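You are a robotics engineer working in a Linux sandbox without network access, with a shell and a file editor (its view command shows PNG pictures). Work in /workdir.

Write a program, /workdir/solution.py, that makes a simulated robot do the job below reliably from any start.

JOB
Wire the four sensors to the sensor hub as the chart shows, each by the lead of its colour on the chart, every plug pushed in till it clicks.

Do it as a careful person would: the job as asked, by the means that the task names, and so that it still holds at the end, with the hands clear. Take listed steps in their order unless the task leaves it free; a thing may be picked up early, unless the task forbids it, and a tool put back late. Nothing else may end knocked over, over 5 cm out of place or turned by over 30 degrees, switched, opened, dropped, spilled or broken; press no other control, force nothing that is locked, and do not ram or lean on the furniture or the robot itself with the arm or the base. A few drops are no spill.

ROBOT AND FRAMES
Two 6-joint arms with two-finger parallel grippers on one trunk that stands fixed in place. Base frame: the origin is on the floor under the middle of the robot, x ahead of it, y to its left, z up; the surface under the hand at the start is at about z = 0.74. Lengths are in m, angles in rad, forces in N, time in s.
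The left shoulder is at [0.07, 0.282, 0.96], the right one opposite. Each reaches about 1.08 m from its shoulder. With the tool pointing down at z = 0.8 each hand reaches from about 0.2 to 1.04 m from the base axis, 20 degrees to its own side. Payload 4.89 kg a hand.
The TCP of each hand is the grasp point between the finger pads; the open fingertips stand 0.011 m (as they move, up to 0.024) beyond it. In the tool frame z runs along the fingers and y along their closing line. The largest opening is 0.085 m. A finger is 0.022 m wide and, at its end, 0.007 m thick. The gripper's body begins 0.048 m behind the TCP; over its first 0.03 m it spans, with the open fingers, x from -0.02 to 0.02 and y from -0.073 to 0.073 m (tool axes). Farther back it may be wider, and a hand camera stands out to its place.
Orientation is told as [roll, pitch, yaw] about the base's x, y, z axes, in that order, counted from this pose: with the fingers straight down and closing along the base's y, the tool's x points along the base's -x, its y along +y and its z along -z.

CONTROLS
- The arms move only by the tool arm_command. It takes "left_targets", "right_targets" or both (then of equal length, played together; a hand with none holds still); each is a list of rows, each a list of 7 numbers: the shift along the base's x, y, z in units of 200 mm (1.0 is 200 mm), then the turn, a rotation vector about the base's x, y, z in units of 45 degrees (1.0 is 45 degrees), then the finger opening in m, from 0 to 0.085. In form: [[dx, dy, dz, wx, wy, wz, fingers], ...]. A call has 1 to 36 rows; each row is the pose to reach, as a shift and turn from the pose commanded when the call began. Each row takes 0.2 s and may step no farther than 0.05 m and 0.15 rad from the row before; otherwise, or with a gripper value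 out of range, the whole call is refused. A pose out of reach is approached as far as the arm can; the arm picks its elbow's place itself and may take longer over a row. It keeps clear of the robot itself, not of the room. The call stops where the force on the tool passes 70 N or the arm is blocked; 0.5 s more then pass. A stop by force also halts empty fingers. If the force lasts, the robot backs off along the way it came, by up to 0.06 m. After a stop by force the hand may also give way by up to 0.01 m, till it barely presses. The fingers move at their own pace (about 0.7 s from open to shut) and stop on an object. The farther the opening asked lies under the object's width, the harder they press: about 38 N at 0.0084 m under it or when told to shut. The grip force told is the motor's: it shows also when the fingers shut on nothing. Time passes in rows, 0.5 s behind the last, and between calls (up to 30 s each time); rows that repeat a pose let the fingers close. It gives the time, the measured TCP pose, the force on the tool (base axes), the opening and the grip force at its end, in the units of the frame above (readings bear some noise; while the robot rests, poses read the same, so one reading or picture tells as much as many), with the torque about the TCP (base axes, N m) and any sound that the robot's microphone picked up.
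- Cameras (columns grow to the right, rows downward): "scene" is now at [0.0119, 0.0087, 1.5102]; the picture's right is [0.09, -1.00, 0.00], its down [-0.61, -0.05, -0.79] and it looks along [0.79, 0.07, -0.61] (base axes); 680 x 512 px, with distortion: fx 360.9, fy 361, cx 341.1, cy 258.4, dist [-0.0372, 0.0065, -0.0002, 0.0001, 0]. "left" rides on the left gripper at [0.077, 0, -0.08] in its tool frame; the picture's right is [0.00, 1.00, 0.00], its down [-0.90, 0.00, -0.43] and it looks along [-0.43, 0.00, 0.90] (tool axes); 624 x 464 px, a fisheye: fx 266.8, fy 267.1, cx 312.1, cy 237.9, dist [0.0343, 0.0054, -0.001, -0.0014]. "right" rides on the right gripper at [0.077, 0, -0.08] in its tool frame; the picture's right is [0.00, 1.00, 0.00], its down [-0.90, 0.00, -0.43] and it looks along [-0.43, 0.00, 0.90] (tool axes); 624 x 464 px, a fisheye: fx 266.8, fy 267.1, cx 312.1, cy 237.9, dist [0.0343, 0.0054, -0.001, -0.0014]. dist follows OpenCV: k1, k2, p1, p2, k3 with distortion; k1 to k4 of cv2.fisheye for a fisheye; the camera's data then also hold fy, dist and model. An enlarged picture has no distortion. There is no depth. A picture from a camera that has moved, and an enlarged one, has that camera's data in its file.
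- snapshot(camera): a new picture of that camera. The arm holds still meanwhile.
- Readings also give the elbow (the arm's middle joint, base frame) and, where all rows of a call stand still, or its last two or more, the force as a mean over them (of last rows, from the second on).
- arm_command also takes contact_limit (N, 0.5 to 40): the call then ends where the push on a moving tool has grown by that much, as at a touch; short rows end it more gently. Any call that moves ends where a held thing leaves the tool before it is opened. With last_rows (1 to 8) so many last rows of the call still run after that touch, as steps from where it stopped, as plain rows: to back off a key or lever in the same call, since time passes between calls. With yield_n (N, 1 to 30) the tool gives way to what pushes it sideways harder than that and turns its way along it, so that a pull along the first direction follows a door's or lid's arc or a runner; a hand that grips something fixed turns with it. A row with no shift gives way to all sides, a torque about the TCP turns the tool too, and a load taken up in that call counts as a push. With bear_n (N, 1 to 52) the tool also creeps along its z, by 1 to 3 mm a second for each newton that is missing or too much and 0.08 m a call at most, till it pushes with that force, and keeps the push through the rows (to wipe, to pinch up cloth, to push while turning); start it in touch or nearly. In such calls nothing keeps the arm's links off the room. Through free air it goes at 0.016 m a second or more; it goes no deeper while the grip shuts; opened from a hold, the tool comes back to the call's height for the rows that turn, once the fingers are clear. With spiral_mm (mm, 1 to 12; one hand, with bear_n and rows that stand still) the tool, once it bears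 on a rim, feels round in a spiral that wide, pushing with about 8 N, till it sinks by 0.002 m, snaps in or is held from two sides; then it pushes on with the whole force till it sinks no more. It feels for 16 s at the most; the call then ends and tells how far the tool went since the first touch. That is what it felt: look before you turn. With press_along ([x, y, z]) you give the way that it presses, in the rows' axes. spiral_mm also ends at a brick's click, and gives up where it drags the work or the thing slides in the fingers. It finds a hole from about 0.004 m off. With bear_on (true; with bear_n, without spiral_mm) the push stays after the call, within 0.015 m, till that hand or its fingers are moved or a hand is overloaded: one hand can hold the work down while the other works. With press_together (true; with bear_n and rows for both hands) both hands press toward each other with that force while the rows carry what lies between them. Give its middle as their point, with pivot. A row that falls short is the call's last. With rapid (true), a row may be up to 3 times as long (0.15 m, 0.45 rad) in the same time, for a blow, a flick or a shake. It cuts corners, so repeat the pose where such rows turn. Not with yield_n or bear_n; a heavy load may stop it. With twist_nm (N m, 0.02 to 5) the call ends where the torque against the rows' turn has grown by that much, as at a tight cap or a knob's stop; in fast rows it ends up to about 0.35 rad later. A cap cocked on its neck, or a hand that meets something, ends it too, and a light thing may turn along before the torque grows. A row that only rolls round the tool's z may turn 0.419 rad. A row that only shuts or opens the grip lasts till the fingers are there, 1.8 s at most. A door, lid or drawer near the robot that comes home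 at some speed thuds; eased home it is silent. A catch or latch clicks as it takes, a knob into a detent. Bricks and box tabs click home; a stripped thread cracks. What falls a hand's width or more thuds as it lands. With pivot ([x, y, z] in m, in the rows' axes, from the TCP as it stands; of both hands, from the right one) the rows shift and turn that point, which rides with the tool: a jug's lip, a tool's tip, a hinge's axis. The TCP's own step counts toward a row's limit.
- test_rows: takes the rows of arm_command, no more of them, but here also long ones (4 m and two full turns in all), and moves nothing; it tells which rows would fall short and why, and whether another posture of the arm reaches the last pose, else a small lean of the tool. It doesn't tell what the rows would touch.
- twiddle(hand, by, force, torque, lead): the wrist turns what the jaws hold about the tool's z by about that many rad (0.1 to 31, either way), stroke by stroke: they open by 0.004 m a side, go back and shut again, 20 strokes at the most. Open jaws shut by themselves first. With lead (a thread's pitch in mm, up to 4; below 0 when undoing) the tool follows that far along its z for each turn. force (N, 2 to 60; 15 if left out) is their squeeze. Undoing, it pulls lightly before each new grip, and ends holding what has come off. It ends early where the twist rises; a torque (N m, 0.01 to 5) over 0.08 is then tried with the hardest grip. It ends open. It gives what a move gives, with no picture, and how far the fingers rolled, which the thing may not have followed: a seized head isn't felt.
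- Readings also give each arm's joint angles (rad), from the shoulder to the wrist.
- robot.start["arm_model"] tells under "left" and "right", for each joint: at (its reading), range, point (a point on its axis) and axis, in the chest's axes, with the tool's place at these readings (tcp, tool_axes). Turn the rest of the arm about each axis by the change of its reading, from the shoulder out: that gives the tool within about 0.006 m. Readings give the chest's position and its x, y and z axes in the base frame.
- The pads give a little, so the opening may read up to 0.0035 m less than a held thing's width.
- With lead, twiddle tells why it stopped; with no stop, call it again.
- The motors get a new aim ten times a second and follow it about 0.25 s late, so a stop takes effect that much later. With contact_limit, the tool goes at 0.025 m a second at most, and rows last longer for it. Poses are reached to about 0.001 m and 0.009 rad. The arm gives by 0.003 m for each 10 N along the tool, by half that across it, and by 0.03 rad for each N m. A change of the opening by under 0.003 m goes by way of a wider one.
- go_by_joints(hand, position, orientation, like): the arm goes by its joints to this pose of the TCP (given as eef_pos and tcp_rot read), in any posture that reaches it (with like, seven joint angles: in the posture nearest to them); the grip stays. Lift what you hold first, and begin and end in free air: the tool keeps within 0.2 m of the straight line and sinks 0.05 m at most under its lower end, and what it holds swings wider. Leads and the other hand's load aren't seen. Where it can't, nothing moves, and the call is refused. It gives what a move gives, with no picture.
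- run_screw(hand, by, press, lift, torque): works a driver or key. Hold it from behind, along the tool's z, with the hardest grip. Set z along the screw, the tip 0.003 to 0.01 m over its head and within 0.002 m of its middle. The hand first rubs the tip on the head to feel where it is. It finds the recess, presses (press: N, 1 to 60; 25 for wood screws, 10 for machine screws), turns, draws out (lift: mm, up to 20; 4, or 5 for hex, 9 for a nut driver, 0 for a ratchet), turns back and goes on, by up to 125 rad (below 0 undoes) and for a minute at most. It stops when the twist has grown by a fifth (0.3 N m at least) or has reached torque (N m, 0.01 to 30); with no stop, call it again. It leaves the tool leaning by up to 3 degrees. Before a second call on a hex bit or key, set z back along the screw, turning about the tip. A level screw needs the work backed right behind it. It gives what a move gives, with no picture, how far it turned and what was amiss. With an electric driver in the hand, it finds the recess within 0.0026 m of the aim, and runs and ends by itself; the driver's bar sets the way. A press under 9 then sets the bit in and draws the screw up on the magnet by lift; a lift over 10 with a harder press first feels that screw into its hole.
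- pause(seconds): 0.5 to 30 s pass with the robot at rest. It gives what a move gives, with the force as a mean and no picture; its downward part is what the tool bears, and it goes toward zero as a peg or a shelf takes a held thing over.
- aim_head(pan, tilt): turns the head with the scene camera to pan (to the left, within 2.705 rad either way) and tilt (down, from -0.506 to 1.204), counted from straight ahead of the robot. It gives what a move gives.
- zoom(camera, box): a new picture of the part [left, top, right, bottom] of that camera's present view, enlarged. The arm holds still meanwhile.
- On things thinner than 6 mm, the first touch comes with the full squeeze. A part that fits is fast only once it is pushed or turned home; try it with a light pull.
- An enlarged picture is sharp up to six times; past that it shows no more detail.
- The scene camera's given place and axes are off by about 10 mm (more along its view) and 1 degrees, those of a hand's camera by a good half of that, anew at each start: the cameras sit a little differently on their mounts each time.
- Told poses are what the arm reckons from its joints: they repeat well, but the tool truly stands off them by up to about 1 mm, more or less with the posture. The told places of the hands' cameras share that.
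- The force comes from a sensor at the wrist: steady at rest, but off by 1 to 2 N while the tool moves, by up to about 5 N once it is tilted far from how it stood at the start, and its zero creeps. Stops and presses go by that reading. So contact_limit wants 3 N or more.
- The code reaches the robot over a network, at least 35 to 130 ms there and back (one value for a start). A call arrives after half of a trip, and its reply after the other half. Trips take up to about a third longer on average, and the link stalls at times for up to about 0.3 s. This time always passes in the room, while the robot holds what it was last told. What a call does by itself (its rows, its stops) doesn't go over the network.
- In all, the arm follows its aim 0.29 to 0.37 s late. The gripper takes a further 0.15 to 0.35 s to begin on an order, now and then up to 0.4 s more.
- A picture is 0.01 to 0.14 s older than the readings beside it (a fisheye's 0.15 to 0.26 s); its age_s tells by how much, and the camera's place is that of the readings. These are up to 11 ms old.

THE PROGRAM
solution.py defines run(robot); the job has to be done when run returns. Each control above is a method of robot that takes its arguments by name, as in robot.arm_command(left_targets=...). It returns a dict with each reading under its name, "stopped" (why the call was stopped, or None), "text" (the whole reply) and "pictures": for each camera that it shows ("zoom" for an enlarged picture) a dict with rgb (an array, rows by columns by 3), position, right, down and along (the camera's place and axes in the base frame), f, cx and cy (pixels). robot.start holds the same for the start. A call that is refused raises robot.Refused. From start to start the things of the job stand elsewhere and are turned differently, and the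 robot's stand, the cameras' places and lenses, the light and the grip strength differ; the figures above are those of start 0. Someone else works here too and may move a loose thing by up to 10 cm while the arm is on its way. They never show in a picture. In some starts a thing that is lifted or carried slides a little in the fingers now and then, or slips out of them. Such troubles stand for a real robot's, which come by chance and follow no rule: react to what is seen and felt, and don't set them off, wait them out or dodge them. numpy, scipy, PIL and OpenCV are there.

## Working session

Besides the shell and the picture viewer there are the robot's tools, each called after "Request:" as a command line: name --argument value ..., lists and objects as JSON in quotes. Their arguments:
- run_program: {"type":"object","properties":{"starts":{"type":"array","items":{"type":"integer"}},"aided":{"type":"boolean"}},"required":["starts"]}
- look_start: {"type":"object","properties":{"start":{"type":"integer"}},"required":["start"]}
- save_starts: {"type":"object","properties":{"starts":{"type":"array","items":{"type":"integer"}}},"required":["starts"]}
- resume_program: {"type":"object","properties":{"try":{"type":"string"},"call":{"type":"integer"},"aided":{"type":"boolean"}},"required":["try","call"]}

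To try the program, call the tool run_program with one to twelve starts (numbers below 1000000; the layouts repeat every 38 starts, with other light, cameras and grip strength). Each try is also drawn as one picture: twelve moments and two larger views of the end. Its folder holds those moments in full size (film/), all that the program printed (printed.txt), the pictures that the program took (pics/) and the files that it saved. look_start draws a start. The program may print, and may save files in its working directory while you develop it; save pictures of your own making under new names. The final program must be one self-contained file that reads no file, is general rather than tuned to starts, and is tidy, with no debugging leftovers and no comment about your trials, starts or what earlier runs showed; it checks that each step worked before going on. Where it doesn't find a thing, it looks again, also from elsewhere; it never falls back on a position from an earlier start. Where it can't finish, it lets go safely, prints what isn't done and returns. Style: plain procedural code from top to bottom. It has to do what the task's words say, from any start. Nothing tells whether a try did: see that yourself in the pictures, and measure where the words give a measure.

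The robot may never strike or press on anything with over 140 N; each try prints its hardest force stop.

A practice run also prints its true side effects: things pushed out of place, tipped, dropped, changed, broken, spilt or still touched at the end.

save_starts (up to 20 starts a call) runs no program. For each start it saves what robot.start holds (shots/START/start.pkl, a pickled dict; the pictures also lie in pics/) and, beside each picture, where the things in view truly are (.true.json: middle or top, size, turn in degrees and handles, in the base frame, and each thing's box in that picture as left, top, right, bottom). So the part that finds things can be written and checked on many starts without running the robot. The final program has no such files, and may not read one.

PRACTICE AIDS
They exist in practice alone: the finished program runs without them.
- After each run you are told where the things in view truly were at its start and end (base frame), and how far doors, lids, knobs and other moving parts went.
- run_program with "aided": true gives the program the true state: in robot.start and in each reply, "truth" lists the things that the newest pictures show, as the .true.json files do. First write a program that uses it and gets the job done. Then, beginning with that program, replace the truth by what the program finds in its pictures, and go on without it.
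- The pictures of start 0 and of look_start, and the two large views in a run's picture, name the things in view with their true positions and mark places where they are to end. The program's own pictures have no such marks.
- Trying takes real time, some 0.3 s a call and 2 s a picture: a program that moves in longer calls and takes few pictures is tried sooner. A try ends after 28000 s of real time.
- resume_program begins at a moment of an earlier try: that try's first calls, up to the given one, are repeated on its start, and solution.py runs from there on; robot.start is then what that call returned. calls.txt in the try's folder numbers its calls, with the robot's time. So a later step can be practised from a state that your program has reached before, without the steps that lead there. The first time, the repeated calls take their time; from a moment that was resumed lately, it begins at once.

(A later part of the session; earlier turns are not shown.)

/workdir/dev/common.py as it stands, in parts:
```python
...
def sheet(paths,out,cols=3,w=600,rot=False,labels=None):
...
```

Request:
run_program --starts '[0,4,9,24,33,15]' --aided true

```text
start 0: the program ran to its end; ended at 63 s after 41 calls; force stops 0; side effects: none; picture: runs/008_start0/film.png
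truly, at the start (base frame, m): yellow lead middle [0.647, -0.268, 0.743]; yellow plug middle [0.61, -0.117, 0.748], turned 24.0 degrees; yellow plug middle [0.658, -0.129, 0.748], turned 6.0 degrees; green lead middle [0.638, 0.184, 0.743]; green plug middle [0.621, 0.03, 0.748], turned 179.0 degrees; green plug middle [0.667, 0.046, 0.748], turned 3.0 degrees; red lead middle [0.739, -0.173, 0.743]; red plug middle [0.671, -0.033, 0.748], turned 19.0 degrees; red plug middle [0.72, -0.034, 0.748], turned 19.0 degrees; blue lead middle [0.7, 0.28, 0.743]; blue plug middle [0.725, 0.126, 0.748], turned -166.0 degrees; blue plug middle [0.763, 0.155, 0.748], turned 18.0 degrees
truly, at the end (base frame, m): yellow lead middle [0.647, -0.268, 0.743]; yellow plug middle [0.61, -0.117, 0.748], turned 24.0 degrees; yellow plug middle [0.658, -0.129, 0.748], turned 6.0 degrees; green lead middle [0.638, 0.184, 0.743]; green plug middle [0.621, 0.03, 0.748], turned 179.0 degrees; green plug middle [0.667, 0.046, 0.748], turned 3.0 degrees; red lead middle [0.739, -0.173, 0.743]; red plug middle [0.671, -0.033, 0.748], turned 19.0 degrees; red plug middle [0.72, -0.034, 0.748], turned 19.0 degrees; blue lead middle [0.7, 0.28, 0.743]; blue plug middle [0.725, 0.126, 0.748], turned -166.0 degrees; blue plug middle [0.763, 0.155, 0.748], turned 18.0 degrees
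scene [0.8143 0.0021 0.794  0.0158]
  fit 6 [ 0.8195 -0.0003  0.794  -0.0017] [ 0.      0.     -0.0001  0.0002  0.002   0.0023] 0.07
  fit 12 [ 0.8163  0.0008  0.7939 -0.0021] [ 0.0013 -0.0011 -0.0028  0.0025  0.001   0.002 ] 0.09
  fit 13 [0.8157 0.0012 0.7939 0.0016] [ 0.0001 -0.0011 -0.0036  0.0038  0.0058  0.0001] 0.09
  fit 19 [ 0.8149 -0.0001  0.7927  0.0003] [-0.0017 -0.0017 -0.0034  0.0063  0.0071  0.0011] 0.15
  fit 25 [ 0.8149 -0.      0.7929  0.0002] [-0.0016 -0.0016 -0.0033  0.0062  0.0068  0.0008] 0.16
left True 26.1
  fit 6 [ 0.8258  0.0067  0.7932 -0.0111] [-0.      0.0049 -0.0033 -0.0049 -0.0035 -0.0065] 0.12
  fit 12 [ 0.8159  0.0008  0.7929 -0.0047] [-0.0045  0.0009 -0.0117  0.0018 -0.0042 -0.0098] 0.11
  fit 13 [ 0.816   0.0008  0.7929 -0.0034] [-0.0046  0.0009 -0.0117  0.0017 -0.0038 -0.0105] 0.1
  fit 19 [ 0.8147  0.0019  0.7915 -0.0021] [-0.0022 -0.     -0.012   0.0043 -0.0071 -0.0119] 0.18
  fit 25 [ 0.8147  0.0015  0.7936 -0.0015] [-0.0026  0.0022 -0.0131  0.0058 -0.007  -0.0118] 0.22
right True 45.1
  fit 6 [ 0.8148  0.0007  0.7932 -0.0007] [ 0.0003  0.0002  0.0146 -0.0002  0.001   0.0108] 0.09

start 4: the program ran to its end; ended at 71 s after 41 calls; force stops 0; side effects: none; picture: runs/008_start4/film.png
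truly, at the start (base frame, m): yellow lead middle [0.697, -0.326, 0.743]; yellow plug middle [0.673, -0.171, 0.748], turned -175.0 degrees; yellow plug middle [0.709, -0.19, 0.748], turned 3.0 degrees; green lead middle [0.716, 0.119, 0.744]; green plug middle [0.659, -0.015, 0.748], turned 177.0 degrees; green plug middle [0.709, -0.03, 0.748], turned 171.0 degrees; red lead middle [0.766, -0.345, 0.744]; red plug middle [0.79, -0.192, 0.748], turned 162.0 degrees; red plug middle [0.828, -0.219, 0.748], turned 164.0 degrees; blue lead middle [0.747, 0.121, 0.745]; blue plug middle [0.764, -0.031, 0.748], turned -167.0 degrees; blue plug middle [0.801, -0.01, 0.748], turned -167.0 degrees
truly, at the end (base frame, m): yellow lead middle [0.697, -0.326, 0.743]; yellow plug middle [0.673, -0.171, 0.748], turned -175.0 degrees; yellow plug middle [0.709, -0.19, 0.748], turned 3.0 degrees; green lead middle [0.716, 0.119, 0.744]; green plug middle [0.659, -0.015, 0.748], turned 177.0 degrees; green plug middle [0.709, -0.03, 0.748], turned 171.0 degrees; red lead middle [0.766, -0.345, 0.744]; red plug middle [0.79, -0.192, 0.748], turned 162.0 degrees; red plug middle [0.828, -0.219, 0.748], turned 164.0 degrees; blue lead middle [0.747, 0.121, 0.745]; blue plug middle [0.764, -0.031, 0.748], turned -167.0 degrees; blue plug middle [0.801, -0.01, 0.748], turned -167.0 degrees
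scene [ 0.8277 -0.1003  0.794  -0.0123]
  fit 6 [ 0.8684 -0.1102  0.7938 -0.0081] [ 0.      0.0011 -0.001  -0.001   0.0026  0.0042] 0.08
  fit 12 [ 0.8662 -0.101   0.7934 -0.0087] [ 0.0073  0.     -0.0034  0.0018  0.0075  0.0039] 0.08
  fit 13 [ 0.8647 -0.1002  0.7934  0.0017] [ 0.0057 -0.0002 -0.0047  0.0039  0.0144 -0.0017] 0.08
  fit 19 [ 0.8647 -0.101   0.7935 -0.0012] [ 0.0049  0.0006 -0.0052  0.0058  0.0147  0.    ] 0.23
  fit 25 [ 0.8647 -0.1009  0.794  -0.0016] [ 0.005   0.0011 -0.0055  0.0061  0.0143 -0.0001] 0.21
left True 29.6
  fit 6 [ 0.8579 -0.0997  0.7939  0.0027] [ 0.      0.0004 -0.0005 -0.0008  0.0014  0.0029] 0.04
  fit 12 [ 0.8646 -0.1026  0.7937 -0.0032] [-0.0026  0.0041  0.0048  0.0005 -0.0013  0.0064] 0.08
  fit 13 [ 0.8653 -0.1022  0.7937 -0.0014] [-0.0036  0.0041  0.0056 -0.0007  0.0027  0.0053] 0.06
  fit 19 [ 0.8647 -0.1029  0.7932 -0.0031] [-0.0031  0.0032  0.0053 -0.0012 -0.0002  0.0061] 0.15
  fit 25 [ 0.8646 -0.1024  0.7914 -0.0032] [-0.0031  0.0013  0.0064 -0.0024  0.0012  0.0062] 0.23
right True 49.6
  fit 6 [ 0.8647 -0.1016  0.7927 -0.0024] [ 0.0008 -0.0062  0.0086  0.015  -0.0011 -0.0062] 0.05

start 9: the program ran to its end; ended at 68 s after 41 calls; force stops 0; side effects: none; picture: runs/008_start9/film.png
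truly, at the start (base frame, m): yellow lead middle [0.7, -0.193, 0.743]; yellow plug middle [0.628, -0.055, 0.748], turned 24.0 degrees; yellow plug middle [0.677, -0.055, 0.748], turned 17.0 degrees; green lead middle [0.721, 0.322, 0.743]; green plug middle [0.638, 0.19, 0.748], turned 156.0 degrees; green plug middle [0.687, 0.186, 0.748], turned 156.0 degrees; red lead middle [0.77, -0.301, 0.744]; red plug middle [0.767, -0.148, 0.748], turned 177.0 degrees; red plug middle [0.792, -0.164, 0.748], turned 178.0 degrees; blue lead middle [0.72, 0.212, 0.744]; blue plug middle [0.737, 0.056, 0.748], turned -147.0 degrees; blue plug middle [0.767, 0.095, 0.748], turned 34.0 degrees
truly, at the end (base frame, m): yellow lead middle [0.7, -0.193, 0.743]; yellow plug middle [0.628, -0.055, 0.748], turned 24.0 degrees; yellow plug middle [0.677, -0.055, 0.748], turned 17.0 degrees; green lead middle [0.721, 0.322, 0.743]; green plug middle [0.638, 0.19, 0.748], turned 156.0 degrees; green plug middle [0.687, 0.186, 0.748], turned 156.0 degrees; red lead middle [0.77, -0.301, 0.744]; red plug middle [0.767, -0.148, 0.748], turned 177.0 degrees; red plug middle [0.792, -0.164, 0.748], turned 178.0 degrees; blue lead middle [0.72, 0.212, 0.744]; blue plug middle [0.737, 0.056, 0.748], turned -147.0 degrees; blue plug middle [0.767, 0.095, 0.748], turned 34.0 degrees
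scene [ 0.8234 -0.0122  0.794   0.0208]
  fit 6 [ 0.8228 -0.0057  0.7938 -0.0056] [-0.      0.0011 -0.0007 -0.0015 -0.0015 -0.0034] 0.06
  fit 12 [ 0.8155 -0.0027  0.7939 -0.006 ] [ 0.0017 -0.0039 -0.0068 -0.005   0.0005 -0.0033] 0.12
  fit 13 [ 0.815  -0.0025  0.7939 -0.0026] [ 0.0007 -0.0039 -0.0073 -0.0041  0.0043 -0.005 ] 0.14
  fit 19 [ 0.8154 -0.0016  0.7944 -0.0011] [ 0.0019 -0.0041 -0.0073 -0.0069  0.0038 -0.0049] 0.11
  fit 25 [ 0.8154 -0.0016  0.7943 -0.0011] [ 0.0019 -0.0043 -0.0073 -0.0071  0.0037 -0.0052] 0.11
left True 27.5
  fit 6 [0.8066 0.0046 0.7943 0.0054] [-0.0001 -0.002   0.0014  0.002   0.0009  0.0009] 0.06
  fit 12 [ 0.8137 -0.0013  0.7938  0.0015] [-0.0063  0.0026  0.0069  0.0078 -0.0012  0.0031] 0.1
  fit 13 [ 0.8141 -0.0011  0.7938 -0.0007] [-0.0071  0.0027  0.0077  0.0077  0.0021  0.0048] 0.1
  fit 19 [ 0.8138 -0.0009  0.7936 -0.0003] [-0.0068  0.0027  0.0077  0.0088  0.0017  0.005 ] 0.07
  fit 25 [ 0.8138 -0.0004  0.7914 -0.0007] [-0.0066  0.0005  0.0088  0.0075  0.0028  0.0051] 0.16
right True 47.4
  fit 6 [ 0.8146 -0.001   0.7929 -0.0009] [-0.0032  0.0018 -0.0182 -0.0044 -0.0075  0.014 ] 0.1

start 24: the program ran to its end; ended at 68 s after 41 calls; force stops 0; side effects: none; picture: runs/008_start24/film.png
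truly, at the start (base frame, m): yellow lead middle [0.706, -0.425, 0.743]; yellow plug middle [0.661, -0.275, 0.748], turned 7.0 degrees; yellow plug middle [0.735, -0.283, 0.748], turned 178.0 degrees; green lead middle [0.628, -0.006, 0.733]; green plug middle [0.675, -0.153, 0.748], turned -151.0 degrees; green plug middle [0.708, -0.118, 0.748], turned -151.0 degrees; red lead middle [0.739, -0.312, 0.744]; red plug middle [0.766, -0.159, 0.748], turned -18.0 degrees; red plug middle [0.804, -0.188, 0.748], turned -17.0 degrees; blue lead middle [0.785, 0.148, 0.743]; blue plug middle [0.76, -0.006, 0.748], turned 179.0 degrees; blue plug middle [0.806, 0.009, 0.748], turned -1.0 degrees
truly, at the end (base frame, m): yellow lead middle [0.706, -0.425, 0.743]; yellow plug middle [0.661, -0.275, 0.748], turned 7.0 degrees; yellow plug middle [0.735, -0.283, 0.748], turned 178.0 degrees; green lead middle [0.628, -0.006, 0.733]; green plug middle [0.675, -0.153, 0.748], turned -151.0 degrees; green plug middle [0.708, -0.118, 0.748], turned -151.0 degrees; red lead middle [0.739, -0.312, 0.744]; red plug middle [0.766, -0.159, 0.748], turned -18.0 degrees; red plug middle [0.804, -0.188, 0.748], turned -17.0 degrees; blue lead middle [0.785, 0.148, 0.743]; blue plug middle [0.76, -0.006, 0.748], turned 179.0 degrees; blue plug middle [0.806, 0.009, 0.748], turned -1.0 degrees
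scene [ 0.8812 -0.1152  0.794   0.003 ]
  fit 6 [ 0.8587 -0.0985  0.7947 -0.0006] [-0.0001 -0.0042  0.0029  0.0042 -0.0008 -0.0013] 0.04
  fit 12 [ 0.866  -0.0979  0.7947  0.0031] [ 0.0008 -0.0012  0.0088  0.0008  0.0007 -0.0032] 0.07
  fit 13 [ 0.8659 -0.0978  0.7947  0.0024] [ 0.0006 -0.0013  0.0086  0.0008  0.0016 -0.0027] 0.12
  fit 19 [ 0.8654 -0.0996  0.7935  0.0003] [-0.001  -0.0016  0.0093  0.0037  0.0007 -0.0017] 0.16
  fit 25 [ 0.8654 -0.0998  0.7931 -0.0002] [-0.0007 -0.0019  0.0095  0.004  -0.0009 -0.0017] 0.3
left True 28.8
  fit 6 [ 0.8616 -0.1035  0.7943  0.01  ] [-0.0001 -0.0018  0.0013  0.0017  0.0008  0.0017] 0.05
  fit 12 [ 0.8689 -0.1003  0.7946  0.0083] [ 0.0029  0.0004  0.0075 -0.0061 -0.0011  0.0021] 0.07
  fit 13 [ 0.8682 -0.101   0.7945 -0.0017] [ 0.0048  0.0005  0.0067 -0.0039 -0.0104  0.0072] 0.09
  fit 19 [ 0.8671 -0.1     0.7928 -0.0006] [ 0.0065 -0.0009  0.0069 -0.0021 -0.0119  0.0062] 0.27
  fit 25 [ 0.8671 -0.1     0.7927 -0.0009] [ 0.0066 -0.0012  0.0071 -0.0026 -0.0121  0.0065] 0.3
right True 47.6
  fit 6 [ 0.8662 -0.0999  0.7929 -0.0005] [-0.0051  0.0029 -0.0078 -0.0067 -0.0088  0.0021] 0.06

start 33: the program ran to its end; ended at 80 s after 60 calls; force stops 0; side effects: none; picture: runs/008_start33/film.png
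truly, at the start (base frame, m): yellow lead middle [0.629, -0.196, 0.745]; yellow plug middle [0.611, -0.047, 0.749], turned -3.0 degrees; yellow plug middle [0.655, -0.061, 0.748], turned 166.0 degrees; green lead middle [0.667, 0.29, 0.743]; green plug middle [0.636, 0.137, 0.748], turned 177.0 degrees; green plug middle [0.683, 0.151, 0.748], turned 177.0 degrees; red lead middle [0.72, -0.187, 0.743]; red plug middle [0.754, -0.034, 0.748], turned 145.0 degrees; red plug middle [0.785, -0.066, 0.748], turned -17.0 degrees; blue lead middle [0.708, 0.172, 0.743]; blue plug middle [0.695, 0.016, 0.748], turned -154.0 degrees; blue plug middle [0.729, 0.05, 0.748], turned 26.0 degrees
truly, at the end (base frame, m): yellow lead middle [0.629, -0.196, 0.745]; yellow plug middle [0.611, -0.047, 0.749], turned -3.0 degrees; yellow plug middle [0.655, -0.061, 0.748], turned 166.0 degrees; green lead middle [0.667, 0.29, 0.743]; green plug middle [0.636, 0.137, 0.748], turned 177.0 degrees; green plug middle [0.683, 0.151, 0.748], turned 177.0 degrees; red lead middle [0.72, -0.187, 0.743]; red plug middle [0.754, -0.034, 0.748], turned 145.0 degrees; red plug middle [0.785, -0.066, 0.748], turned -17.0 degrees; blue lead middle [0.708, 0.172, 0.743]; blue plug middle [0.695, 0.016, 0.748], turned -154.0 degrees; blue plug middle [0.729, 0.05, 0.748], turned 26.0 degrees
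scene [0.7732 0.0252 0.794  0.0082]
  fit 6 [0.8206 0.0006 0.7938 0.0048] [ 0.0001  0.0007 -0.0008 -0.0012 -0.001  -0.0019] 0.05
  fit 12 [ 0.8159 -0.0003  0.7937  0.0034] [ 0.0002 -0.0001 -0.0044  0.0044 -0.0052 -0.0009] 0.07
  fit 13 [ 0.8157 -0.0002  0.7937  0.0014] [-0.0002 -0.0001 -0.0049  0.0047 -0.0037  0.    ] 0.1
  fit 19 [ 0.8156 -0.0007  0.7936  0.0004] [-0.0006  0.0002 -0.005   0.0059 -0.0038 -0.    ] 0.08
  fit 25 [ 0.8156 -0.0007  0.7934  0.0005] [-0.0007 -0.     -0.0048  0.0058 -0.0037 -0.0004] 0.1
left True 41.8
  fit 6 [ 0.8206 -0.0002  0.7934  0.0081] [ 0.0002  0.0031 -0.0024 -0.0048  0.0035  0.005 ] 0.1
  fit 12 [ 0.8157 -0.      0.7932  0.0024] [-0.0012  0.002  -0.0068  0.0003  0.0093  0.0089] 0.1
  fit 13 [ 0.8151 -0.0003  0.7932 -0.0001] [-0.0002  0.002  -0.0075  0.0011  0.0062  0.0103] 0.11
  fit 19 [ 0.8146  0.0001  0.7925 -0.0009] [ 0.0005  0.0012 -0.0072  0.0012  0.0052  0.0104] 0.19
  fit 25 [ 0.8146  0.0001  0.7925 -0.0008] [ 0.0005  0.0012 -0.0073  0.0015  0.0053  0.0103] 0.2
right True 61.3
  fit 6 [ 0.8151 -0.0003  0.7929 -0.0001] [ 0.0073 -0.0062 -0.0104  0.0184  0.017   0.0082] 0.07

start 15: the program ran to its end; ended at 67 s after 41 calls; force stops 0; side effects: none; picture: runs/008_start15/film.png
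truly, at the start (base frame, m): yellow lead middle [0.679, -0.319, 0.743]; yellow plug middle [0.628, -0.173, 0.748], turned 25.0 degrees; yellow plug middle [0.676, -0.18, 0.748], turned 11.0 degrees; green lead middle [0.685, 0.339, 0.745]; green plug middle [0.622, 0.197, 0.749], turned -88.0 degrees; green plug middle [0.662, 0.209, 0.748], turned -4.0 degrees; red lead middle [0.77, -0.3, 0.743]; red plug middle [0.743, -0.15, 0.748], turned -173.0 degrees; red plug middle [0.791, -0.159, 0.748], turned 9.0 degrees; blue lead middle [0.742, 0.238, 0.743]; blue plug middle [0.715, 0.086, 0.748], turned 175.0 degrees; blue plug middle [0.759, 0.098, 0.748], turned -1.0 degrees
truly, at the end (base frame, m): yellow lead middle [0.679, -0.319, 0.743]; yellow plug middle [0.628, -0.173, 0.748], turned 25.0 degrees; yellow plug middle [0.676, -0.18, 0.748], turned 11.0 degrees; green lead middle [0.685, 0.339, 0.745]; green plug middle [0.622, 0.197, 0.749], turned -88.0 degrees; green plug middle [0.662, 0.209, 0.748], turned -4.0 degrees; red lead middle [0.77, -0.3, 0.743]; red plug middle [0.743, -0.15, 0.748], turned -173.0 degrees; red plug middle [0.791, -0.159, 0.748], turned 9.0 degrees; blue lead middle [0.742, 0.238, 0.743]; blue plug middle [0.715, 0.086, 0.748], turned 175.0 degrees; blue plug middle [0.759, 0.098, 0.748], turned -1.0 degrees
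scene [ 0.8078 -0.0113  0.794  -0.0171]
  fit 6 [0.8132 0.0003 0.7951 0.0047] [-0.0001 -0.0065  0.0042  0.0081  0.0015  0.0034] 0.08
  fit 12 [0.8165 0.001  0.7951 0.0059] [ 0.0005 -0.0055  0.0068  0.0053  0.0033  0.0024] 0.09
  fit 13 [0.8163 0.0012 0.7951 0.0038] [ 0.0002 -0.0056  0.0064  0.0056  0.0047  0.0035] 0.15
  fit 19 [ 0.8164 -0.0007  0.7948  0.001 ] [-0.0008 -0.0051  0.0071  0.0074  0.0021  0.0052] 0.22
  fit 25 [ 0.8164 -0.0007  0.7951  0.0002] [-0.0004 -0.0046  0.0068  0.0081  0.0008  0.0052] 0.27
left True 27.4
  fit 6 [ 0.824  -0.005   0.7929  0.0046] [-0.0001  0.0067 -0.0045 -0.0089  0.0043  0.0078] 0.12
  fit 12 [ 0.815  -0.0028  0.7926  0.0005] [-0.0003  0.0052 -0.0115  0.0024  0.0139  0.0107] 0.1
  fit 13 [ 0.8146 -0.003   0.7926 -0.0056] [ 0.0003  0.0051 -0.0117  0.0029  0.0113  0.014 ] 0.11
  fit 19 [ 0.8141 -0.0012  0.7922 -0.0016] [ 0.0021  0.0062 -0.0117  0.008   0.0116  0.0131] 0.1
  fit 25 [ 0.814  -0.0011  0.7922 -0.0014] [ 0.002   0.0062 -0.0117  0.0082  0.0119  0.013 ] 0.12
right True 47.0
  fit 6 [ 0.8152 -0.0009  0.7937 -0.0006] [-0.0029 -0.0013  0.0024  0.0031 -0.0071 -0.0102] 0.04
```

```bash
cd /workdir; ls runs
```

```text
002_start1
004_start0
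005_start0
006_start0
007_start0
008_start0
008_start15
008_start24
008_start33
008_start4
008_start9
```

```bash
cd /workdir/dev; python3 -c "
from common import *
fs=sorted(glob.glob('../runs/008_start33/pics/*.png'))[3:]
print([os.path.basename(f) for f in fs])
sheet(fs[:6]+fs[-7:-1],'../v/a.png',4,450)
"
```

```text
['006_scene.png', '007_zoom.png', '008_zoom.png', '011_scene.png', '012_zoom.png', '015_scene.png', '016_zoom.png', '017_zoom.png', '020_scene.png', '021_zoom.png', '024_scene.png', '025_zoom.png', '026_zoom.png', '029_zoom.png', '031_zoom.png', '034_zoom.png', '036_zoom.png', '039_zoom.png', '043_zoom.png', '045_zoom.png', '048_zoom.png', '050_zoom.png', '053_zoom.png', '055_zoom.png', '056_zoom.png', '057_zoom.png', '060_zoom.png', '062_zoom.png', '066_zoom.png', '069_zoom.png']
```

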